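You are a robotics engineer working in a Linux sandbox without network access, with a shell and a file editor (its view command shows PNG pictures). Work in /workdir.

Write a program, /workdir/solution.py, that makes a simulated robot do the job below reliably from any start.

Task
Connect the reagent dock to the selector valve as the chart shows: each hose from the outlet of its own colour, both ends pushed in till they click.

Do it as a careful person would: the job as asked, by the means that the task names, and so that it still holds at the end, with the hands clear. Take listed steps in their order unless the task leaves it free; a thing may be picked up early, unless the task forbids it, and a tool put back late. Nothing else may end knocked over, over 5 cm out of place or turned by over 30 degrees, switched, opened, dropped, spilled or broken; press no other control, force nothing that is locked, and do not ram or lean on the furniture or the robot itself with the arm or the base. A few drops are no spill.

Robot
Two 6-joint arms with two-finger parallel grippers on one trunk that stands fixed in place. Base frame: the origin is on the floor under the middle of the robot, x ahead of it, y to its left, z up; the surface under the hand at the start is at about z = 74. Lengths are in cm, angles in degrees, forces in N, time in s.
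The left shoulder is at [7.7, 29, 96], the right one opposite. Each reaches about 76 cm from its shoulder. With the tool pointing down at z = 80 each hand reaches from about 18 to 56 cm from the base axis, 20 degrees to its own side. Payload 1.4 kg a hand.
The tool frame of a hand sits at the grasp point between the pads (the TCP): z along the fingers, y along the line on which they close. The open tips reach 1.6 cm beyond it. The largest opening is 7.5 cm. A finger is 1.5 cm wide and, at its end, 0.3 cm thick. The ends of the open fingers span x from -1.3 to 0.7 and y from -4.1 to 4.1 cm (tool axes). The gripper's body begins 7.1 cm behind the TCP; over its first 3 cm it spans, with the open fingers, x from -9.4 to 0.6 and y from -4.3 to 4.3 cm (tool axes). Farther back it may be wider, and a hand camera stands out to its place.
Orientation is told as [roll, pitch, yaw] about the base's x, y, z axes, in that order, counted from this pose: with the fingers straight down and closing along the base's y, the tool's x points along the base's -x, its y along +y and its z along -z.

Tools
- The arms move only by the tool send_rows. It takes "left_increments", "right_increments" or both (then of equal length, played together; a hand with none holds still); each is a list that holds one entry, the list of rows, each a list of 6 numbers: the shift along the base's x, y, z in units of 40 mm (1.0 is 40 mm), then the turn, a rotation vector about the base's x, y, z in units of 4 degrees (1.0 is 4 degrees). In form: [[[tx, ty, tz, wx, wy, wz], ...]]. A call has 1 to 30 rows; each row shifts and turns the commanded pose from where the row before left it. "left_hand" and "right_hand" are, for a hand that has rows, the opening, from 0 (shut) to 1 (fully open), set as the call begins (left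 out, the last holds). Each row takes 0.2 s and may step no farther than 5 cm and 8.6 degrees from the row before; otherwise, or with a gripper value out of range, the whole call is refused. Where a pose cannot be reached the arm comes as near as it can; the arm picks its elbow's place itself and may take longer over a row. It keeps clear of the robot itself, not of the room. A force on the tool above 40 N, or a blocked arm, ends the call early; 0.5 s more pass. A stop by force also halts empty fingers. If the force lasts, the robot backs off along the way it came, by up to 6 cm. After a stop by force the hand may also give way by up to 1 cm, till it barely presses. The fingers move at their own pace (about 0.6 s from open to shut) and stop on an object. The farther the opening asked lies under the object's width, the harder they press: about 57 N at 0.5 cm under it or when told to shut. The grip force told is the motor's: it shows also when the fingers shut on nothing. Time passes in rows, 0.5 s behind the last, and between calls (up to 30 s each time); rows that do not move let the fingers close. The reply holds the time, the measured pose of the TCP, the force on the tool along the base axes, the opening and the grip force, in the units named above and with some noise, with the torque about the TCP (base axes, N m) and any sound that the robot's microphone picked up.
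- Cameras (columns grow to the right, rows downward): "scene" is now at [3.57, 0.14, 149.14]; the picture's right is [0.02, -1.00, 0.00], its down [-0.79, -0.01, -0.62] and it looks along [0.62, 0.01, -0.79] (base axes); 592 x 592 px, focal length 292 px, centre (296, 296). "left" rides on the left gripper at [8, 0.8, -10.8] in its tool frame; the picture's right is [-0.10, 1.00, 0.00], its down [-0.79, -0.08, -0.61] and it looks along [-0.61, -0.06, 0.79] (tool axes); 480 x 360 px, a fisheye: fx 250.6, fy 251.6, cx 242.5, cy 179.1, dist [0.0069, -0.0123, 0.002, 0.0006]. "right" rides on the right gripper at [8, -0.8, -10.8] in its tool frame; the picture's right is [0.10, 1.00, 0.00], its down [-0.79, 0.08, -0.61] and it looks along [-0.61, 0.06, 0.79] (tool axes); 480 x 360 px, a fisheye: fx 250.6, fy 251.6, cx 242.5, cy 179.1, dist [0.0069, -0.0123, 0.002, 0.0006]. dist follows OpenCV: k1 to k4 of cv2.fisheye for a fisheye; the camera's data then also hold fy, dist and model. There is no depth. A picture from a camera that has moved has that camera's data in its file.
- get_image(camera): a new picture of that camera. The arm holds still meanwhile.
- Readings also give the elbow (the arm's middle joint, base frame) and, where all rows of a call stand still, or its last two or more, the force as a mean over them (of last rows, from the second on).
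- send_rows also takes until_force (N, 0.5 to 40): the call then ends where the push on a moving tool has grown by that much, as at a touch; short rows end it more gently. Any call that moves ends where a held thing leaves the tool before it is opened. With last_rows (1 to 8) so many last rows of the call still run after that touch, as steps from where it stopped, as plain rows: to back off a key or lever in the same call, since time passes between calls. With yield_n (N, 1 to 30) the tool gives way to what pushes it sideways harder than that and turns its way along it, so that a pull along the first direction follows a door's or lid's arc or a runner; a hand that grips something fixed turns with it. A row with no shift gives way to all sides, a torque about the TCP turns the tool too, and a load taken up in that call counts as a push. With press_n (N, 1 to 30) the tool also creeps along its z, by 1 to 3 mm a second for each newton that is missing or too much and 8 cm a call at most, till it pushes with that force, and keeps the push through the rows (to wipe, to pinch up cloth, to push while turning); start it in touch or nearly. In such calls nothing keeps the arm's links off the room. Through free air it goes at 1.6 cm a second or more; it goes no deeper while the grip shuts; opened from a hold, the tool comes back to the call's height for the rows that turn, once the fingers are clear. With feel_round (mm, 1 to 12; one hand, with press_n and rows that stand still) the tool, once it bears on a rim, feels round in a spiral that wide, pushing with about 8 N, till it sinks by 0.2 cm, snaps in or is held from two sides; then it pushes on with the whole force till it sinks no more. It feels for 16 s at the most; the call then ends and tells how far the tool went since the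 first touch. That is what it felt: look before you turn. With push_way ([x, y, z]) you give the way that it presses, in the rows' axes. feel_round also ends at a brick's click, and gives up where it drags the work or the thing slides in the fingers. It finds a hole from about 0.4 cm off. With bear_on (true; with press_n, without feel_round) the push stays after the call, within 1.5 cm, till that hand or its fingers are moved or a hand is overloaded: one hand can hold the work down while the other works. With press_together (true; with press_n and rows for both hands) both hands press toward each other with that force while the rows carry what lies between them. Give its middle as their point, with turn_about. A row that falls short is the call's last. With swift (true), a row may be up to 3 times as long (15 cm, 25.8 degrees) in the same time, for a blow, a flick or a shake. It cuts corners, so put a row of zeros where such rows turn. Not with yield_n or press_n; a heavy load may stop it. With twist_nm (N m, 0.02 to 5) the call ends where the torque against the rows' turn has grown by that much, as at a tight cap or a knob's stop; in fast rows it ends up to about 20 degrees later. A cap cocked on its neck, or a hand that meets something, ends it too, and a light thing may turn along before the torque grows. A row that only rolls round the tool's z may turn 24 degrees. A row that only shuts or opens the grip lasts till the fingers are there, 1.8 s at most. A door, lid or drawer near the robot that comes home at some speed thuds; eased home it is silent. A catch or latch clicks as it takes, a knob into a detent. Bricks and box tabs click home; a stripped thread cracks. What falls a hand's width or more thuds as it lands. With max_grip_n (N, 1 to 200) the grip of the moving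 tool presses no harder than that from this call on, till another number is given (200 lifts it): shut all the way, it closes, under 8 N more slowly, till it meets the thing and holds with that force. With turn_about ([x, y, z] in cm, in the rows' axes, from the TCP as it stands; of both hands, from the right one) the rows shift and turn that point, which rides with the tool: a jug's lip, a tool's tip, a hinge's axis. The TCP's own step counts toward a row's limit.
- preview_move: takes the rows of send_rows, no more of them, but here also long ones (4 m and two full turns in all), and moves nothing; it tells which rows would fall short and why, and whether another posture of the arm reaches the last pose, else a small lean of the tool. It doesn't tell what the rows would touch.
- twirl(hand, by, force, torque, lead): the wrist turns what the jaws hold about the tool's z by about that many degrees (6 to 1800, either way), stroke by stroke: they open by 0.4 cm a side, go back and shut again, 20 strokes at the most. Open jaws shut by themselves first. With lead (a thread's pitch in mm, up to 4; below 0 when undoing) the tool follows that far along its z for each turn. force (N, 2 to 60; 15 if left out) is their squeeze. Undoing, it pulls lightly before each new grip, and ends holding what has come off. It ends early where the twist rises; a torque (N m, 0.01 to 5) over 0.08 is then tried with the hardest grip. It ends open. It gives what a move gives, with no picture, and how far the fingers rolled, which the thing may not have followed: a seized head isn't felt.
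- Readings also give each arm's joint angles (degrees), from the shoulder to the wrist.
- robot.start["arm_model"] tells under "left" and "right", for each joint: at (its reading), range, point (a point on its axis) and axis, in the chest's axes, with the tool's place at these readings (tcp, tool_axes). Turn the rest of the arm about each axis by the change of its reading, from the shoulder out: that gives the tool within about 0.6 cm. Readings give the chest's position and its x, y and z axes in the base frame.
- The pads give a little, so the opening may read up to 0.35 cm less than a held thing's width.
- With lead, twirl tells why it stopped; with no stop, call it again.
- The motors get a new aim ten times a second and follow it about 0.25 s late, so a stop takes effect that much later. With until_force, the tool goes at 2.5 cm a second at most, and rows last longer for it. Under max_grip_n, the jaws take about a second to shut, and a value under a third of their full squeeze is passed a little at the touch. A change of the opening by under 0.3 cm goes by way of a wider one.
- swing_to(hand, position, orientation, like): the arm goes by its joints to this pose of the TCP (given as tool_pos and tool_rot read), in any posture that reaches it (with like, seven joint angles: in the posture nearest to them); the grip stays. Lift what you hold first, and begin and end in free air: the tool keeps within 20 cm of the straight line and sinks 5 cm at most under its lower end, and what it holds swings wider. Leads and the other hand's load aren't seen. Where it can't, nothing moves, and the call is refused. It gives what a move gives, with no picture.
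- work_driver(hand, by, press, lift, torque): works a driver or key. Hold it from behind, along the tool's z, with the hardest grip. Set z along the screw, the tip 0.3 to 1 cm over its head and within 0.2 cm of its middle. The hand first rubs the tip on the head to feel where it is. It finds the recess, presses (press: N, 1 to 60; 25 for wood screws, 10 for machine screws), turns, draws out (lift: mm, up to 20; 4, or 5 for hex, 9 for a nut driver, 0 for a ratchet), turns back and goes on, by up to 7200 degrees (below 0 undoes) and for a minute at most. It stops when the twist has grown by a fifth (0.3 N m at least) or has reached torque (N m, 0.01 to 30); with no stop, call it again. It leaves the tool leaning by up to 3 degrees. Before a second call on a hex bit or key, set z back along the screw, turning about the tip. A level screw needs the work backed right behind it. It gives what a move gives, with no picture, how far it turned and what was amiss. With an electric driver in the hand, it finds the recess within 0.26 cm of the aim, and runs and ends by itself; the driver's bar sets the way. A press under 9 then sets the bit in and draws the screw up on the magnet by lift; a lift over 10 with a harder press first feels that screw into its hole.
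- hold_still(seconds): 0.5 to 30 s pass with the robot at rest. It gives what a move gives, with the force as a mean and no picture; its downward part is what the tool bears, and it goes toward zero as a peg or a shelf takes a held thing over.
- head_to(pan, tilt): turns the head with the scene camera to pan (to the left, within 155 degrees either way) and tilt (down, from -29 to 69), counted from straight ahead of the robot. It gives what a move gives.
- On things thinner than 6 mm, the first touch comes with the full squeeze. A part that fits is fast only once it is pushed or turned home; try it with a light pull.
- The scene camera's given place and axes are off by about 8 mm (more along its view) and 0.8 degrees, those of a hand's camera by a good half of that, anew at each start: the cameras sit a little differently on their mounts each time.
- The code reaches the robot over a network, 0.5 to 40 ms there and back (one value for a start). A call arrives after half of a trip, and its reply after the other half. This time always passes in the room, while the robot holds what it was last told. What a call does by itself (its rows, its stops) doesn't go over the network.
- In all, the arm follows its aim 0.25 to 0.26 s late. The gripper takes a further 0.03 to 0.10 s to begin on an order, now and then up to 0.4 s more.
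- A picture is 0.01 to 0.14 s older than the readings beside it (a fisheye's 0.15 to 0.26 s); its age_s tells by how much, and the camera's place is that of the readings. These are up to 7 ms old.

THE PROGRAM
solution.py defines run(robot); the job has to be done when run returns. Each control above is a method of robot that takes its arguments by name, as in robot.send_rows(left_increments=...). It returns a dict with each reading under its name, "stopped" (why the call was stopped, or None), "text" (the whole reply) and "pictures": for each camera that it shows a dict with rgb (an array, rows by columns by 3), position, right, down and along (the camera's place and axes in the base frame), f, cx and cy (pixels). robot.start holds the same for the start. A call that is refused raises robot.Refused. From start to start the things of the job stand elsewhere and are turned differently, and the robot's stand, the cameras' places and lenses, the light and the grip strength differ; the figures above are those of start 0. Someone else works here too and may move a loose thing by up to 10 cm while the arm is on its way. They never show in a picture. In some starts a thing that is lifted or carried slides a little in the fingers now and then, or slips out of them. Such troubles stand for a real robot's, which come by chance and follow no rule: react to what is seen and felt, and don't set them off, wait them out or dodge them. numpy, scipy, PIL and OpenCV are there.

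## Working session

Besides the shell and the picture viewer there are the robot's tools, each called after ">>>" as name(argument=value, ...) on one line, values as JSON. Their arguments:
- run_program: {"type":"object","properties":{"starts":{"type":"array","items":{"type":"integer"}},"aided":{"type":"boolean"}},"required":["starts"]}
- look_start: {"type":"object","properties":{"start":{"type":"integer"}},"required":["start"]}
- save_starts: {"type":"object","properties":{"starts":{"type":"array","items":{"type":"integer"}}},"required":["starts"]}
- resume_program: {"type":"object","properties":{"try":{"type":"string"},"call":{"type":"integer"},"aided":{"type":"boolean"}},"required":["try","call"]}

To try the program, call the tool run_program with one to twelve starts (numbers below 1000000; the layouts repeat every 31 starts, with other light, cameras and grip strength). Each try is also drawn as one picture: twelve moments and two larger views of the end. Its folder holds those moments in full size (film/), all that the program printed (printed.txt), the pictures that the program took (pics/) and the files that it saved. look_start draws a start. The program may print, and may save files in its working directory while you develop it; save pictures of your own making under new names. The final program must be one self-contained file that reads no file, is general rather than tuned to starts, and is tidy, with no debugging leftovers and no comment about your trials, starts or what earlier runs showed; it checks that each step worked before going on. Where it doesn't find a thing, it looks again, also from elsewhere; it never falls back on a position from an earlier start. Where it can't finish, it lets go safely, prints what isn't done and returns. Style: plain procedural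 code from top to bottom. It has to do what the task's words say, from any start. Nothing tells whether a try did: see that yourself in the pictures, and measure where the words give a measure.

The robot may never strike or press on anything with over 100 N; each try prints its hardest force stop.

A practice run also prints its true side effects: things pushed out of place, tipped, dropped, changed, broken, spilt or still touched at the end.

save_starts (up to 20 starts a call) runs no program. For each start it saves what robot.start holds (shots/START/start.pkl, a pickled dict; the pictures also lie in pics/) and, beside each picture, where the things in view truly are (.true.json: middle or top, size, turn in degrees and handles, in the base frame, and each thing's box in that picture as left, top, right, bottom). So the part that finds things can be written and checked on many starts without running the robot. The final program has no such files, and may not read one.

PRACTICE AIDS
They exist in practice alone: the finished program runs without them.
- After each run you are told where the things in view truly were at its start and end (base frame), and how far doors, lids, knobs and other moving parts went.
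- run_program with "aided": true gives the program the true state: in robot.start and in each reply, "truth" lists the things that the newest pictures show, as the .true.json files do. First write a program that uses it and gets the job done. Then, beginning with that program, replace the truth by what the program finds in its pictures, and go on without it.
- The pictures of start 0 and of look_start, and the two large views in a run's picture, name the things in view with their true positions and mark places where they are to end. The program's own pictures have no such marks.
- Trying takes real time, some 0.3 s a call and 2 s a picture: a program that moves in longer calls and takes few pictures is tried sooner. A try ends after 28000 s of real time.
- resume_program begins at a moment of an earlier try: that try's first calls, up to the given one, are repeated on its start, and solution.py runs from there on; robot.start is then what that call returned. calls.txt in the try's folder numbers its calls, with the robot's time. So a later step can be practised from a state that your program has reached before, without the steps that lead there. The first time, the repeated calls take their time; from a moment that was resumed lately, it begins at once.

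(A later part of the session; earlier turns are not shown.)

```bash
cd /workdir; cat dev/parts/20_see.py dev/parts/dbg.py; cat dev/x4.py dev/x5.py; cat dev/s2.py dev/zs.py dev/pk.py
```

```text
# ---------------------------------------------------------------- pictures

def camera_axes(picture):
    return np.array([picture["right"], picture["down"], picture["along"]], float)


def to_pixels(picture, points):
    seen = (np.asarray(points, float) - picture["position"]) @ camera_axes(picture).T
    x, y, z = seen[..., 0], seen[..., 1], seen[..., 2]
    if picture.get("model") == "fisheye":
        off = np.maximum(np.hypot(x, y), 1e-9)
        angle = np.arctan2(off, z)
        scale = angle * np.polyval([*picture["dist"][::-1], 1.0], angle ** 2) / off
    else:
        scale = 1.0 / np.maximum(z, 1e-3)
    return np.stack([picture["cx"] + picture["f"] * scale * x,
                     picture["cy"] + picture.get("fy", picture["f"]) * scale * y], -1)


def to_rays(picture, pixels):
    flat = (np.asarray(pixels, float) - [picture["cx"], picture["cy"]]) / [picture["f"], picture.get("fy", picture["f"])]
    off = np.maximum(np.linalg.norm(flat, axis=-1, keepdims=True), 1e-9)
    angle = np.arctan(off)
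    if picture.get("model") == "fisheye":
        for _ in range(6):
            angle = off / np.polyval([*picture["dist"][::-1], 1.0], angle ** 2)
    return np.concatenate([np.sin(angle) * flat / off, np.cos(angle)], -1) @ camera_axes(picture)


def sample(image, pixels):
    return map_coordinates(image, [pixels[..., 1], pixels[..., 0]], order=1, cval=np.nan)


def photo(camera):
    """A new picture with its brightness and the share of each hose colour in every pixel."""
    picture = develop(state["robot"].get_image(camera=camera)["pictures"][camera])
    if camera in HANDS:
        picture["position"] += tool_pose(camera)[1] @ state[camera]["camera_shift"]
    return picture


def develop(raw):
    picture = dict(raw, position=np.array(raw["position"], float))
    rgb = raw["rgb"].astype(np.float32) + 4.0
    grey = rgb.mean(2)
    lit = (grey > np.percentile(grey, 35)) & (grey < 245) & (np.ptp(rgb, axis=2) < 0.3 * grey)
    rgb /= np.median(rgb[lit] / grey[lit, None], 0)
    red, green, blue = cv2.split(rgb)
    grey = rgb.mean(2)
    usual = np.median(grey[lit])
    across, along = (green - blue) / np.sqrt(3.0), (2.0 * red - green - blue) / 3.0
    hue = np.degrees(np.arctan2(cv2.GaussianBlur(across, (0, 0), 0.8), cv2.GaussianBlur(along, (0, 0), 0.8)))
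    vivid = np.hypot(across, along) / (grey + 0.08 * usual)
    picture.update(grey=grey / usual, red=red / usual, share={})
    for colour, (its_hue, tolerance, its_vividness) in COLOURS.items():
        match = np.exp(-(wrap(hue - its_hue) / tolerance) ** 4)
        picture["share"][colour] = (np.minimum(vivid / its_vividness, 1.0) * match).astype(np.float32)
    picture["coloured"] = np.max(list(picture["share"].values()), 0)
    return picture


def top_view(picture, image, low, high, height, cell):
    """An image laid out on a level plane, and the places of its cells."""
    x, y = np.meshgrid(np.arange(low[0], high[0], cell), np.arange(low[1], high[1], cell), indexing="ij")
    places = np.stack([x, y, np.full_like(x, height)], -1)
    return np.nan_to_num(sample(image, to_pixels(picture, places))).astype(np.float32), places


def stencil(reach, cell):
    return np.mgrid[-round(reach / cell):round(reach / cell) + 1, -round(reach / cell):round(reach / cell) + 1] * cell


def mean_over(view, mask):
    return cv2.filter2D(view, -1, mask.astype(np.float32) / mask.sum(), borderType=cv2.BORDER_CONSTANT)


def circle(count):
    return np.array([level(angle) for angle in np.arange(count) * 360.0 / count])


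def fit_outline(image, outline, start, spread, reaches, contrast, tolerance):
    """Fits a pose to the edges at which the image falls off across an outline.

    outline(pose) gives the outline's pixels and their outward normals.
    Returns the pose and which of the outline's points found an edge where it puts them.
    """
    pose = np.array(start, float)
    for reach in reaches:
        pixels, normals = outline(pose)
        steps = np.arange(-reach - 1.0, reach + 1.01, 0.25)
        values = sample(image, pixels[:, None] + normals[:, None] * steps[:, None])
        fall = np.nan_to_num(values[:, :-8] - values[:, 8:]) * np.isfinite(values).all(1)[:, None]
        peak, height = fall.argmax(1), fall.max(1)
        seen = (height > contrast) & (peak > 0) & (peak < fall.shape[1] - 1)
        weight = np.maximum(fall - 0.6 * height[:, None], 0) * (np.abs(np.arange(fall.shape[1]) - peak[:, None]) < 8)
        edges = pixels + normals * (weight @ steps[4:-4] / (weight.sum(1) + 1e-9))[:, None]

        def misses(trial):
            return np.r_[((outline(trial)[0] - edges) * normals).sum(1) * seen / (0.2 * reach), (trial - start) / spread]
        pose = least_squares(misses, pose, loss="cauchy", x_scale=spread, max_nfev=25).x
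    return pose, seen & (np.abs(((outline(pose)[0] - edges) * normals).sum(1)) < tolerance)


# ---------------------------------------------------------------- the dock, the valve and the chart

def ring_image(picture, name):
    """An image in which the rings round this device's ports are bright."""
    if name == "dock":
        return picture["coloured"]
    return np.minimum(picture["red"] * (1.0 - picture["coloured"]), 1.3) / 1.3


def ports_of(device):
    """The five ports, from left to right."""
    return device["middle"] + np.arange(-2, 3)[:, None] * device["pitch"] * level(device["facing"] - 90.0)


def find_device(picture, name):
    """Finds a row of five rings in the scene picture."""
    device, cell = dict(DEVICES[name], name=name), 0.2
    view, places = top_view(picture, ring_image(picture, name), (35, -55), (75, 60), TOP, cell)
    off = np.hypot(*stencil(3.0, cell)) / device["radius"]
    outside = (off > 1.25) & (off < 1.55)
    rings = mean_over(view, (off > 0.4) & (off < 0.8)) - mean_over(view, outside)
    if name == "valve":
        blue, _ = top_view(picture, picture["share"]["blue"], (35, -55), (75, 60), TOP, cell)
        hole = mean_over(view, (off > 0.4) & (off < 0.8)) - mean_over(view, off < 0.2)
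        rings = (rings + 0.5 * np.minimum(hole, 0.1)) * (mean_over(blue, outside) > 0.05)
    best = (0.0, None, None)
    for facing in np.arange(-24.0, 24.5, 1.0):
        steps = (ports_of(dict(device, middle=np.zeros(3), facing=facing))[:, :2] / cell).round().astype(int)
        each = np.array([np.roll(rings, -step, (0, 1)) for step in steps])
        score = 0.5 * (each.mean(0) + each.min(0))
        if score.max() > best[0]:
            best = (score.max(), places.reshape(-1, 3)[score.argmax()], facing)
    if best[0] < 0.12:
        return None
    return dict(device, middle=best[1], facing=best[2], score=best[0])


def outlet_colours(picture, dock):
    """Which of the dock's ports has which colour."""
    rings = to_pixels(picture, ports_of(dock)[:, None] + 0.6 * dock["radius"] * circle(12))
    match = np.array([sample(picture["share"][colour], rings).mean(1) for colour in COLOURS])
    colours, ports = linear_sum_assignment(-match)
    if match[colours, ports].min() < 0.3:
        return None
    return dict(zip(COLOURS, ports.tolist()))


def digit_shapes():
    """The digits 1 to 5, drawn in strokes."""
    strokes = [[(5, 6), (11, 2), (11, 26)],
               [(4, 8), (5, 3), (10, 2), (15, 4), (15, 10), (4, 23), (4, 26), (16, 26)],
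               [(4, 6), (6, 2), (13, 2), (15, 6), (14, 11), (9, 13), (14, 15), (16, 20), (14, 26), (6, 26), (4, 21)],
               [(13, 26), (13, 2), (11, 2), (3, 20), (17, 20)],
               [(15, 2), (5, 2), (4, 14), (10, 10), (15, 13), (16, 20), (13, 26), (6, 26), (4, 21)]]
    return [cv2.polylines(np.zeros((36, 28), np.float32), [np.array(s) + 4], False, 1.0, 4) for s in strokes]


def read_chart(picture, dock):
    """Follows each colour's arrow on the chart and reads the digit that it points at."""
    rows, columns = np.indices(picture["grey"].shape)
    behind = dock["middle"] + (dock["depth"] - dock["front"]) * level(dock["facing"])
    beyond = rows < to_pixels(picture, behind)[1] - 5
    on_paper = cv2.dilate(picture["grey"], np.ones((15, 15))) > 1.15
    discs = []
    for colour in COLOURS:
        share = picture["share"][colour] * beyond * on_paper * (np.abs(columns - to_pixels(picture, behind)[0]) < 110)
        blurred = cv2.GaussianBlur(share, (0, 0), 3.0)
        row, column = np.unravel_index(blurred.argmax(), blurred.shape)
        if blurred.max() < 0.4:
            return None
        discs.append([column, row])
    discs = np.array(discs, float)
    ends = discs[np.argsort(discs[:, 0])[[0, -1]]]
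    across = (ends[1] - ends[0]) / 4.0
    pitch = np.linalg.norm(across)
    ink = 1.0 - picture["grey"] / cv2.dilate(picture["grey"], np.ones((9, 9)))
    match = []
    for colour, disc in zip(COLOURS, discs):
        offset = np.stack([columns, rows], -1) - disc
        near = np.linalg.norm(offset, axis=-1) / pitch
        share = picture["share"][colour]
        disc = disc + np.average(offset[near < 0.45], 0, share[near < 0.45])
        arrow = (near > 0.5) & (near < 1.2) & (offset[..., 1] > 1.5 * np.abs(offset[..., 0]))
        down = unit(np.average(np.stack([columns, rows], -1)[arrow], 0, share[arrow] ** 2 + 1e-9) - disc)
        scores = []
        for height in np.arange(0.44, 0.75, 0.04):
            v, u = np.mgrid[0.85 / height * 28:2.0 / height * 28, -22:23] / 28.0
            patch = sample(ink, disc + 0.62 * u[..., None] * across + height * pitch * v[..., None] * down)
            patch = np.nan_to_num(patch).astype(np.float32)
            scores.append([cv2.matchTemplate(patch, cv2.GaussianBlur(shape, (0, 0), 1.8), cv2.TM_CCOEFF_NORMED).max()
                           for shape in digit_shapes()])
        match.append(np.max(scores, 0))
    match = np.array(match)
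    colours, digits = linear_sum_assignment(-match)
    if match[colours, digits].min() < 0.6:
        return None
    return dict(zip(COLOURS, digits.tolist()))


def ring_rows(picture, image, device, expected, scope):
    """The likeliest places in the picture for a row of five rings, as the pixels of their middles."""
    soft = np.pad(cv2.GaussianBlur(image, (0, 0), 0.8), 200)
    eye = picture["position"]
    wide, high = round(70 * scope), round(50 * scope)
    shifts = np.mgrid[-wide:wide + 1:2, -high:high + 1].reshape(2, -1).T
    rows = []
    for roll in 1.5 * np.arange(-round(4 * scope), round(4 * scope) + 1):
        for nearer in 0.8 * np.arange(-round(3 * scope), round(3 * scope) + 1):
            ports = eye + (expected - eye - nearer * unit(expected[2] - eye)) @ turn(roll * level(device["facing"])).T
            means = []
            for scale in (0.8, 1.3):
                rims = np.clip(to_pixels(picture, ports[:, None] + scale * device["radius"] * circle(12)), -99, 499)
                at = rims.round().astype(int) + 200 + shifts[:, None, None]
                means.append(soft[at[..., 1], at[..., 0]])
            score = np.minimum(means[0] - means[1], 0.4).mean((1, 2))
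            rows += [(score[i], to_pixels(picture, ports) + shifts[i]) for i in np.argsort(-score)[:300:3]]
    distinct = []
    for score, row in sorted(rows, key=lambda entry: -entry[0]):
        if len(distinct) < 5 and score > 0.08 and all(np.abs(row - other).mean() > 3.5 for other in distinct):
            distinct.append(row)
    return distinct


def locate_ports(picture, device, expected, tilt, scope):
    """Where a hand's camera sees the five ports and how it sees the device tilted; None if it is unsure."""
    image, eye = ring_image(picture, device["name"]), picture["position"]
    centres, outward = np.repeat(expected, 36, 0), np.tile(circle(36), (5, 1)) @ tilt.T
    rim, onward = centres + device["radius"] * outward, np.cross(tilt @ UP, outward)
    spread = np.array([1.5, 1.5, 1.5, 4.0, 4.0, 4.0, 0.5]) * max(scope, 0.4)

    def placed(pose, points):
        return eye + (points - eye) @ turn(pose[3:6]).T + pose[:3]

    def outline(pose):
        pixels = to_pixels(picture, placed(pose, rim))
        normals = unit(to_pixels(picture, placed(pose, rim + 0.01 * onward)) - pixels)[:, ::-1] * [-1.0, 1.0]
        return pixels + pose[6] * normals, normals

    best, best_score = None, 0.42
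    state.pop('fit', 0)  # DBG
    for row in ring_rows(picture, image, device, expected, scope):
        rough = least_squares(lambda pose: np.r_[(to_pixels(picture, placed(pose, expected)) - row).ravel() / 1.5,
                                                 pose / spread], np.zeros(7)).x
        pose, agree = fit_outline(image, outline, rough, spread, (5.0, 3.0, 2.0, 2.0), 0.08, 0.5)
        each = agree.reshape(5, -1).mean(1)
        score = each.mean() - 0.03 * np.sum((pose / spread) ** 2)
        if score > best_score and (each > 0.3).sum() >= (5 if scope > 0.5 else 3):
            best, best_score = (placed(pose, expected), turn(pose[3:6]) @ tilt), score
            state['fit'] = (score, each, pose, outline(pose)[0], agree)  # DBG
        if best_score > 0.8:
            break
    return best


# ---------------------------------------------------------------- the couplings

def without_devices(picture, colour, margin):
    """A colour's share in the picture, with the devices' tops and the blue valve's sides blanked."""
    share = picture["share"][colour].copy()
    for name, device in state["devices"].items():
        ahead, across = level(device["facing"]), level(device["facing"] - 90.0)
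        corners = [device["middle"] * [1, 1, 0] + a * ahead + b * across + z * UP
                   for a in np.linspace(-margin, device["depth"] + margin, 5) - device["front"]
                   for b in np.linspace(-1.0, 1.0, 5) * (device["width"] / 2 + margin)
                   for z in (TABLE if (name, colour) == ("valve", "blue") else TABLE + 2.0, TOP + margin)]
        cv2.fillConvexPoly(share, cv2.convexHull(to_pixels(picture, corners).round().astype(np.int32)), 0.0)
    return share


def trail_heading(view, offsets, heading):
    """A coupling's heading, refined by the line that it forms with the first of its hose."""
    for width in (1.5, 1.1):
        along, across = offsets @ level(heading), offsets @ level(heading + 90.0)
        near = (along > -4.0) & (along < 1.3) & (np.abs(across) < width)
        heading += np.degrees(np.arctan(np.polyfit(along[near], across[near], 1, w=view[near] + 1e-6)[0]))
    return wrap(heading)


def find_couplings(picture, share, low, high, height=TABLE + RADIUS, cell=0.2):
    """The two likeliest lying couplings in an image of their colour's share: middle and heading of each."""
    view, places = top_view(picture, share, low, high, height, cell)
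    grey, _ = top_view(picture, picture["grey"] * (1.0 - picture["coloured"]), low, high, height, cell)
    x, y = stencil(2.6, cell)
    headings = np.arange(0.0, 180.0, 7.5)
    scores = []
    for heading in headings:
        cos, sin, _ = level(heading)
        along, across = np.abs(x * cos + y * sin), np.abs(y * cos - x * sin)
        scores.append(mean_over(view, (along < 1.4) & (across < 0.6))
                      - 0.6 * mean_over(view, (along < 1.4) & (across > 0.9) & (across < 1.4))
                      - 0.4 * mean_over(view, (along > 1.7) & (along < 2.2) & (across < 0.7)))
    score, turned = np.max(scores, 0), np.argmax(scores, 0)
    found = []
    while len(found) < 2 and score.max() > 0.42:
        cell_at = np.unravel_index(score.argmax(), score.shape)
        middle, heading = places[cell_at], headings[turned[cell_at]]
        along, across = (places - middle) @ level(heading), np.abs((places - middle) @ level(heading + 90.0))
        hose = (np.abs(along) > 2.2) & (np.abs(along) < 5.0) & (across < 0.35 * np.abs(along) - 0.3)
        collar = (np.abs(np.abs(along) - 1.85) < 0.25) & (across < 0.4)
        backward = ((view * np.sign(along))[hose].sum() * cell ** 2 + (grey * np.sign(along))[collar].mean()
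                    + 0.3 * unit((places - middle)[view > 0.2].mean(0)) @ level(heading))
        heading = trail_heading(view, places - middle, heading + 180.0 * (backward > 0))
        found.append(dict(middle=middle, heading=heading))
        score[(np.abs(along) < 3.0) & (across < 1.2)] = 0.0
    return found


def fit_coupling(picture, colour, middle, heading):
    """Refines a lying coupling's place from the outline of its coloured body. None if that does not fit."""
    eye = picture["position"]

    def outline(pose):
        centre, axis = middle + pose[:3], level(heading + pose[3])
        side = unit(np.cross(axis, eye - centre))
        top = np.cross(side, axis)
        steps = np.linspace(-1.0, 1.1, 9)[:, None]
        points = [centre + steps * axis + sign * SEEN_RADIUS * side for sign in (-1.0, 1.0)]
        outward = [-side] * len(steps) + [side] * len(steps)
        for sign, radius, spans in ((1.0, SEEN_RADIUS, (0.44, 0.48, 0.52)), (-1.0, 0.55, (0.1, 0.25, 0.4))):
            end, spans = centre + sign * SEEN_BODY / 2 * axis, np.r_[spans, np.negative(spans)][:, None]
            points.append(end + spans * side - np.sign(sign * axis @ (eye - end)) * np.sqrt(radius ** 2 - spans ** 2) * top)
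            outward += [sign * axis] * len(spans)
        pixels = to_pixels(picture, np.vstack(points))
        return pixels, unit(to_pixels(picture, np.vstack(points) + 0.01 * np.array(outward)) - pixels)

    pose, agree = fit_outline(picture["share"][colour], outline, np.zeros(4), np.array([1.0, 1.0, 1.0, 10.0]),
                              (6.0, 4.0, 2.5), 0.12, 1.2)
    state['fit'] = (0, agree.mean(), pose, outline(pose)[0], agree)  # DBG
    if agree.mean() < 0.5:
        return None
    return dict(middle=middle + pose[:3], heading=wrap(heading + pose[3]))


def fingertip_ray(picture, darkness, point):
    """The ray to the end of the finger that should end near this point."""
    column, row = to_pixels(picture, point).round().astype(int)
    window = cv2.resize(darkness[row - 30:row + 36, column - 30:column + 31], None, fx=4, fy=4)
    finger = (window > 0.5 * np.percentile(window, 98)).astype(np.uint8)
    count, labels, sizes, _ = cv2.connectedComponentsWithStats(cv2.morphologyEx(finger, cv2.MORPH_OPEN, np.ones((7, 7))))
    if count < 2:
        return None
    rows, columns = np.nonzero(labels == 1 + sizes[1:, cv2.CC_STAT_AREA].argmax())
    end = np.array([columns[rows < rows.min() + 10].mean(), rows.min()])
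    return to_rays(picture, (end + 0.5) / 4.0 - 0.5 + [column - 30, row - 30]) if rows.min() > 0 else None


def camera_shift(hand, background):
    """How far the hand's camera sits off its told place, from where it sees the open fingers' ends."""
    picture = photo(hand)
    darkness = np.clip(1.0 - picture["grey"] / background["grey"], 0.0, 1.0)
    place, axes = tool_pose(hand)
    ends = [place + axes @ (FINGERTIP + [0.0, side * (gap(hand) / 2 + 0.27), 0.0]) for side in (-1, 1)]
    rays = [fingertip_ray(picture, darkness, end) for end in ends]
    if any(ray is None for ray in rays):
        return None
    crossing = [np.eye(3) - np.outer(ray, ray) for ray in rays]
    eye = np.linalg.solve(sum(crossing), sum(c @ end for c, end in zip(crossing, ends)))
    shift = axes.T @ (eye - picture["position"])
    miss = max(np.linalg.norm(c @ (end - eye)) for c, end in zip(crossing, ends))
    dbg('  tips miss', miss)  # DBG
    return shift if np.linalg.norm(shift) < 2.5 and miss < 0.13 else None

import pickle as _pk, time as _tm, os as _os
LOG = []
REPLAY = None
_T0 = _tm.time()
def dbg(*a):
    with open('dbg.txt', 'a') as f:
        with np.printoptions(precision=2, suppress=True, linewidth=250):
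            print('%4d %5.0f %6.1f' % (len(LOG)-1, _tm.time()-_T0, state.get('reading', {}).get('t', 0)), *[round(float(x),2) if isinstance(x,(float,np.floating)) else x for x in a], file=f)
class Spy:
    def __init__(s, robot):
        s.r = robot; s.Refused = robot.Refused; s.old = []
        if REPLAY: s.old = _pk.load(open('/workdir/%s/log.pkl' % REPLAY[0], 'rb'))[:REPLAY[1]+1]
        s.start = s.old[0][2] if s.old else robot.start
        LOG.append(('start', {}, s.start)); s.truth = s.start.get('truth', [])
    def __getattr__(s, name):
        def call(**kw):
            if len(LOG) < len(s.old):
                n, kw, r = s.old[len(LOG)]
                assert n == name, (n, name, len(LOG))
            else:
                r = getattr(s.r, name)(**kw)
            LOG.append((name, kw, r)); s.truth = r.get('truth', [])
            return r
        return call
def truth(name, near):
    ts = sorted([t for t in state['robot'].truth if t['name']==name], key=lambda t: np.linalg.norm(np.array(t['centre'])-near))
    return (ts[0]['centre'], ts[0]['yaw'], ts[0]['tilt']) if ts else None
def dump(): _pk.dump(LOG, open('log.pkl', 'wb'))
def extra(): return [l for l in state['reading']['text'].split('\n') if not l.startswith(('left_','right_','left j','right j','chest','head','t:'))]
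def work():
    get_ready(); survey(); free_trapped_hose()
    p=photo('scene'); e=loose_couplings(p)['purple'][1]; r=plan_rake(e); dbg('RAKE',e,r); state['colour']='purple'
    if r: rake(e,*r); park(r[0]['hand']); photo('scene')
REPLAY=('runs/035_start26',99)
_old_push=push_home
def push_home(hand, yaw, nose, tilt):
    if len(LOG)<90: return _old_push(hand,yaw,nose,tilt)
    place, axes = plug_pose(nose_place(hand, nose), yaw, nose, tilt)
    q, _ = inverse(hand, place, axes, posture(hand))
    push = push_lead(hand, q, -11.0 * UP, nose)
    push *= min(1.0, 6.5 / np.linalg.norm(forward(hand, q + push)[0] - place))
    play({hand: [q + part * push for part in (0.75, 1.0)]})
    for force in (14.0, 18.0, 22.0):
        aims = [state[hand]['aim'] + part * push for part in np.linspace(0.1, 0.6, 6)]
        rows = rows_through(hand, aims) + [[0.0] * 6] * 2
        state[hand]['aim'] = aims[-1]
        take_reply(state["robot"].send_rows(**{hand + "_increments": [rows]}, press_n=force, push_way=[0.0, 0.0, -1.0]))
        dbg('    push', nose_place(hand, nose), turn_vector(tool_pose(hand)[1]@axes.T), state['reading'][hand + '_force'], truth(state['colour'] + ' coupling', place), extra())  # DBG
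        if state["reading"]["stopped"] or state['clicked']: break
    for _ in range(3):
        if state["reading"]["stopped"]:
            break
        take_reply(state["robot"].send_rows(**{hand + "_increments": [[[0.0, 0.0, -0.1, 0.0, 0.0, 0.0]] * 10]}, until_force=0.5))
    state[hand]["aim"] = posture(hand)
    dbg('    ease', nose_place(hand, nose), state['reading'][hand + '_force'], truth(state['colour'] + ' coupling', place),extra())  # DBG
_c=connect_one
def connect_one():
    return len(LOG)<130 and _c()
# s2.py run [from to] : compact step list
import sys,re
lo,hi=(int(sys.argv[2]),int(sys.argv[3])) if len(sys.argv)>2 else (0,9999)
out=''
for l in open(f'/workdir/runs/{sys.argv[1]}/dbg.txt'):
    w=l.split()
    if len(w)<4 or not w[0].isdigit() or not lo<=int(w[0])<=hi: continue
    l=l.replace('np.float64','')
    if w[3]=='STEP':
        head,tr=l.split(' true ')
        g=re.search(r"'hand': '(.)\w+', 'tilt': ([-\d.]+), 'flip': (.)\w+, 'lean': ([-\d.]+)",head)
        n=re.findall(r'-?\d+\.?\d*',head[head.index('STEP'):]); t=re.findall(r'-?\d+\.?\d*',tr)
        kind='NONE' if not g else 'plug' if '} plug' in head else 'shift' if '} shift' in head else 'rake'
        to=re.findall(r'-?\d+\.?\d*',head[head.index('array'):]) if kind=='shift' else None
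        out+=f"\n{w[0]} {w[4][:3]} {w[5][0]} {float(n[0]):.0f},{float(n[1]):.0f} h{float(n[3]):.0f}"+(f" z{t[2]}" if t and float(t[2])>74.8 else '')+f" {kind}"+(f" {g[1]} t{float(g[2]):.0f}{'f' if g[3]=='T' else ''} l{float(g[4]):.0f}{'T' if 'tight' in head else ''}" if g else '')+(f" >{float(to[0]):.0f},{float(to[1]):.0f} h{float(to[3]):.0f}" if to else '')
    elif w[3]=='TROUBLE': out+=f" !{w[0]} "+re.sub(r'the arm was stopped: stopped in |\(the readings.*|; the comm.*|the |coupling |\(\w+ hand\): ','',' '.join(w[4:]))[:44]
    elif w[3]=='feel' and w[4]=='0.0': out+='.'
    elif w[3]=='push': out+='p'
    elif w[3]=='plugged': out+='+'
    elif w[3]=='lead': out+='B'
print('==',sys.argv[1],out.replace('..','f'))
import pickle,numpy as np,glob,re,collections,sys
C=collections.Counter();F=collections.Counter()
for d in sorted(glob.glob('/workdir/runs/%s*'%sys.argv[1])):
    L=pickle.load(open(d+'/log.pkl','rb'))
    ev=[];p=0;f=0
    for l in open(d+'/dbg.txt'):
        w=l.split()
        if len(w)<5: continue
        if w[3]=='STEP': col=w[4]; f=0
        if w[3]=='ease': e=[float(x) for x in re.findall(r'-?\d+\.?\d*',l[l.index('(['):])]
        if w[3]=='push': p+=1
        if w[3]=='feel': p=0; f+=w[4]=='0.0'
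        if w[3]=='plugged': ev.append((int(w[0]),col,e,p)); F[f//2]+=1
    for i,col,e,p in ev:
        zs=[(j,t['centre'][2],t['tilt']) for j,(n,k,r) in enumerate(L) if j>=i for t in r.get('truth',[]) if t['name']==col+' coupling' and np.hypot(*np.subtract(t['centre'],e[:3])[:2])<1.2 and t['centre'][2]>80]
        zs=np.array(zs); C[(p,e[2],zs[:,1].max(),zs[-1,1])]+=1
        if zs[:,1].max()>81.45: print(d[18:],i,col,p,e[2:],[tuple(map(float,z)) for a,z in zip(np.r_[0,zs[:-1,1]],zs) if a!=z[1]][:8])
for k in sorted(C): print(tuple(map(float,k)),C[k],end='; ')
print('feels',sorted(F.items()))
# pk.py cols scale run:call ...   montage of logged pictures
import sys,pickle,cv2,numpy as np
cols,sc=int(sys.argv[1]),float(sys.argv[2]); ims=[]; C={}
for a in sys.argv[3:]:
    if ':' in a: d,a=a.split(':')
    if d not in C: C={d:pickle.load(open(f'/workdir/runs/{d}/log.pkl','rb'))}
    i=int(a)
    while C[d][i][0]!='get_image': i-=1
    n,k,r=C[d][i]; im=r['pictures'][k['camera']]['rgb'][...,::-1]
    if k['camera']=='scene': im=cv2.resize(im[215:455,116:436],(480,360),interpolation=cv2.INTER_CUBIC)
    im=cv2.resize((255*(im/255.)**.7).astype(np.uint8),None,fx=sc,fy=sc,interpolation=cv2.INTER_CUBIC)
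    cv2.putText(im,f'{d[4:]} {i} {k["camera"]}',(4,14),0,.5,(0,255,255),1); ims.append(im)
while len(ims)%cols: ims.append(0*ims[0])
cv2.imwrite('/workdir/v/a.png',np.vstack([np.hstack(ims[i:i+cols]) for i in range(0,len(ims),cols)]))
```

```bash
cd /workdir; python3 dev/tr.py 037_start15 470 530 | cut -c1-260 | tail -50
```

```text
480 r 10 [46.9 -6.5 82.8] [ -0.2 -67.2  -2.1] [-3.1 -1.6  5.5] 1.17 row 2 (right hand): the force on the tool changed
481 r 3 [46.9 -6.5 82.9] [ -0.4 -67.4  -2. ] [ 0.5 -0.3  0.8] 2.68 
482 r 4 [40.8 -6.3 85. ] [ -1.4 -65.4  -0.3] [ 5.9  3.5 -4.2] 2.68 
483 r 2 [40.7 -6.5 90.6] [ -0.5 -65.4  -1. ] [ 0.9 -0.6 -4.4] 2.68 
484 r 19 [ 25.1 -31.9 105.6] [  0.1 -13.    0.9] [ 1.   2.4 -4.6] 2.68 
485 swing_to 
486 get_image scene
487 l 12 [23.1 15.5 91.5] [  0.   26.5 -60.7] [0.8 0.6 3.3] 3.38 
488 l 6 [23.4 15.3 83.1] [  0.4  26.5 -60.4] [-0.1 -1.5  3. ] 3.38 
489 get_image left
490 l 2 [22.5 19.2 79.8] [ -0.1  27.6 -63.6] [ 2.6 -6.2 -1.9] 3.16 
491 l 4 [22.9 18.6 78.4] [  0.2  26.5 -63.8] [-4.1  5.3  2.8] 3.16 
492 get_image left
493 l 3 [22.8 18.7 77.9] [  0.   27.  -63.9] [-1.5  2.8  2.9] 3.16 
494 l 3 [22.9 18.6 76.8] [  0.2  26.6 -63.9] [-0.3  1.4  2.6] 3.16 
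495 l 3 [22.7 18.6 76.2] [  0.   27.2 -64.1] [-1.7  2.8  4.3] 3.16 
496 l 3 [22.7 18.7 76.2] [  0.   27.2 -64.1] [-0.5 -0.1  6.4] 3.16 
497 l 2 [22.7 18.7 76.2] [  0.   27.2 -64.1] [-1.1  0.3  7. ] 3.16 
498 get_image left
499 l 5 [22.4 18.5 76.2] [ -1.1  27.2 -64.2] [-2.1  0.7  6.9] 1.18 
500 get_image left
501 l 3 [22.2 18.7 79.1] [ -1.4  27.9 -64.4] [ 0.   1.  -5.2] 1.18 
502 l 4 [22.3 16.4 90.9] [ -1.   26.6 -63.7] [ 0.5  0.9 -3.9] 1.18 
503 l 15 [39.5 13.4 89.7] [  3.7 -52.4   0.8] [ 4.5 -5.1 -1. ] 1.19 
504 l 4 [42.2 13.4 88.1] [  1.3 -54.    3. ] [-6.9  3.2 -0.3] 1.19 
505 get_image left
506 l 5 [45.8 13.6 85.9] [  2.6 -61.4   1.7] [ 0.7 -0.9  4.7] 1.19 
507 get_image left
508 l 4 [47.6 13.4 84.4] [  1.8 -61.9   2.2] [-6.9  1.7  2.8] 1.19 
509 get_image left
510 l 1 [47.6 13.3 83.9] [  0.9 -62.    3.2] [ 0.8 -1.   4.8] 1.18 
511 l 4 [47.4 13.4 83.5] [  1.4 -62.4   2.8] [-0.3  0.3  5.4] 1.18 
512 l 4 [47.2 13.6 82.7] [  1.2 -61.8   3.1] [-0.1  0.4  9.1] 1.18 
513 l 2 [47.3 13.5 82.7] [  1.9 -61.6   2.4] [-7.4  5.4  8.5] 1.18 
514 l 2 [47.4 13.6 82.7] [  2.7 -61.3   1.7] [-10.1   4.2   8.4] 1.18 
515 l 2 [47.6 13.5 82.7] [  3.2 -61.3   1.1] [-8.5  4.9  8.4] 1.18 
516 l 2 [47.9 13.4 82.7] [  3.4 -61.3   0.9] [-10.7   3.2   8.4] 1.18 
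517 l 2 [48.1 13.4 82.7] [  3.4 -61.2   0.9] [-9.8  3.2  8.2] 1.18 
518 l 2 [48.5 13.4 82.3] [  3.  -60.8   1. ] [-5.7  2.1  6. ] 1.18 
519 l 2 [48.4 13.2 82.2] [  2.4 -61.1   1.3] [ 2.9 -1.2  8.3] 1.18 
520 l 8 [48.2 13.4 81.3] [  3.4 -62.3   1.5] [-5.4  1.  20.1] 1.18 
521 l 8 [48.  13.5 80.6] [  4.6 -61.8   0.4] [-7.4  2.4 25.9] 1.18 
522 l 8 [48.  13.4 80.4] [  5.5 -62.4   0.3] [-14.6   3.   32.8] 1.18 
523 l 10 [48.4 13.3 81.4] [  3.9 -64.4   2.6] [-4.   0.6  4.3] 1.18 row 2 (left hand): the force on the tool changed 
524 l 3 [48.4 13.3 81.4] [  3.9 -64.5   2.6] [-2.4  1.1  2.8] 2.7 
525 l 4 [42.8 12.8 83.9] [  5.5 -62.2   0.3] [ 6.9 -3.8 -4.5] 2.7 
526 l 2 [42.8 13.  91.5] [  3.7 -63.2   2.1] [-0.4  0.6 -4.5] 2.7 
527 l 18 [ 25.1  38.1 106.2] [ -0.3 -13.3  -1.1] [ 0.1 -1.7 -4.5] 2.7 
528 swing_to 
529 get_image sceneTraceback (most recent call last):
  File "/workdir/dev/tr.py", line 16, in <module>
    n,k,r=L[i]
          ~^^^
IndexError: list index out of range
```

```bash
cd /workdir; python3 dev/pk.py 3 0.9 037_start15:505 507 509 037_start17:521 523 525 037_start24:701 815 819; grep -n "push\|ease\|plugged\|STEP" runs/037_start15/dbg.txt | tail -8 | cut -c1-330; for s in 17 24; do python3 dev/s2.py 037_start$s; done
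```

```text
311: 480   966  619.8     ease [48.64 -6.55 79.82] [-3.1, -1.6, 5.5] ([48.9, -7.3, 81.4], -173.0, 1)
312: 480   966  619.8   plugged [-0.04  0.03] [-0.33  0.1 ]
315: 486   974  629.3 STEP red dock [21.5  18.75 74.7 ] 119.01 {'hand': 'left', 'tilt': 27.0, 'flip': False, 'lean': 0.0, 'cost': np.float64(0.0)} plug  true ([22.5, 19.1, 74.6], -153.0, 90)
338: 520  1045  670.5     push [49.15 13.45 78.1 ] [-5.4, 1.0, 20.1] ([49.1, 13.4, 81.6], -152.0, 2) []
339: 521  1050  672.6     push [48.94 13.59 77.4 ] [-7.4, 2.4, 25.9] ([49.1, 13.4, 81.5], -152.0, 2) ['heard: snap']
340: 522  1054  674.8     push [48.95 13.58 77.23] [-14.6, 3.0, 32.8] ([49.1, 13.4, 81.4], -152.0, 1) []
341: 523  1056  675.7     ease [49.47 13.43 78.24] [-4.0, 0.6, 4.3] ([49.1, 13.4, 81.4], -151.0, 1)
342: 523  1056  675.7   plugged [ 0.22 -0.11] [-0.07 -0.01]
== 037_start17 
11 pur d 43,32 h90 shift l t0f l10 >39,39 h83
35 pur d 39,38 h88 plug l t27 l0fp+
76 pur v 43,-15 h-74 shift r t-12f l-24T >39,-23 h-72 !90 fingers did not get purple coupling
95 pur v 43,-15 h-74 shift r t12 l24T >39,-23 h-72
121 pur v 40,-24 h-70 plug r t27 l0fp+
159 gre v 40,-19 h-76 plug r t27 l0fp+
202 gre d 38,33 h97 plug l t27 l0fp+
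243 ora d 33,37 h90 plug l t27 l0fp+
284 ora v 34,-15 h-79 plug r t27 l0fffp+
353 blu v 32,-26 h-81 plug r t27 l0fffp+
418 blu d 25,26 h102 plug l t27 l0fp+
458 red d 30,37 h138 plug l t27 l0fp+
499 red v 25,-10 h-127 plug l t27 l0fppp+
== 037_start24 
11 pur d 49,38 h85 plug l t27 l-21fp+
51 pur v 48,-13 h-89 plug r t27 l21fffp+
142 blu d 44,54 h77 shift l t0f l0 >45,50 h88
177 blu d 46,51 h69 shift l t0f l0 >41,50 h89
201 blu d 42,51 h67 shift l t0f l0 >39,50 h95 !212 fingers do not get down round blue coupling
217 blu d 42,51 h67 shift l t12f l0 >39,50 h95
266 gre v 36,-21 h-93 plug r t27 l0fp+
308 gre d 43,29 h78 plug l t27 l0fp+
348 red d 36,42 h73 plug l t27 l0fp+
389 red v 53,2 h-101 shift l t0f l-24T >47,0 h-101 !403 fingers did not get red coupling
408 red v 53,2 h-95 shift l t-12f l-24T >46,0 h-100 !421 fingers did not get red coupling
426 red v 53,2 h-97 shift l t12 l24T >46,0 h-101 !439 fingers do not get down round red coupling
444 red v 53,2 h-97 rake l t0 l26
465 red v 54,3 h-92 shift l t-12f l-24T >45,2 h-102 !468 red does not lie as it seemed to
473 blu v 38,-1 h-107 plug l t27 l0ffffp+
562 blu d 38,44 h99 plug l t27 l0ffp+
616 ora d 43,36 h120 shift l t0 l0 >40,40 h121
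642 ora d 40,40 h122 plug l t27 l0 !676 fingers did not get orange coupling
681 ora d 40,40 h119 plug l t27 l-15fppp+
722 ora v 43,-9 h-102 plug r t27 l15fp+
763 red v 53,-1 h-94 shift l t-12f l-24T >47,-4 h-93
790 red v 48,-3 h-102 plug l t27 l8fpppfpp !842 red does not click into valve
854 red v 45,-4 h-148 shift l t12f l0 >39,-2 h-143
880 red v 40,-2 h-167 shift l t0 l0 >36,-2 h-169
905 red v 37,-1 h-175 plug l t27 l21fppfpp !952 red does not click into valve
964 red v 37,2 h142 plug r t27 l0fppp+
```

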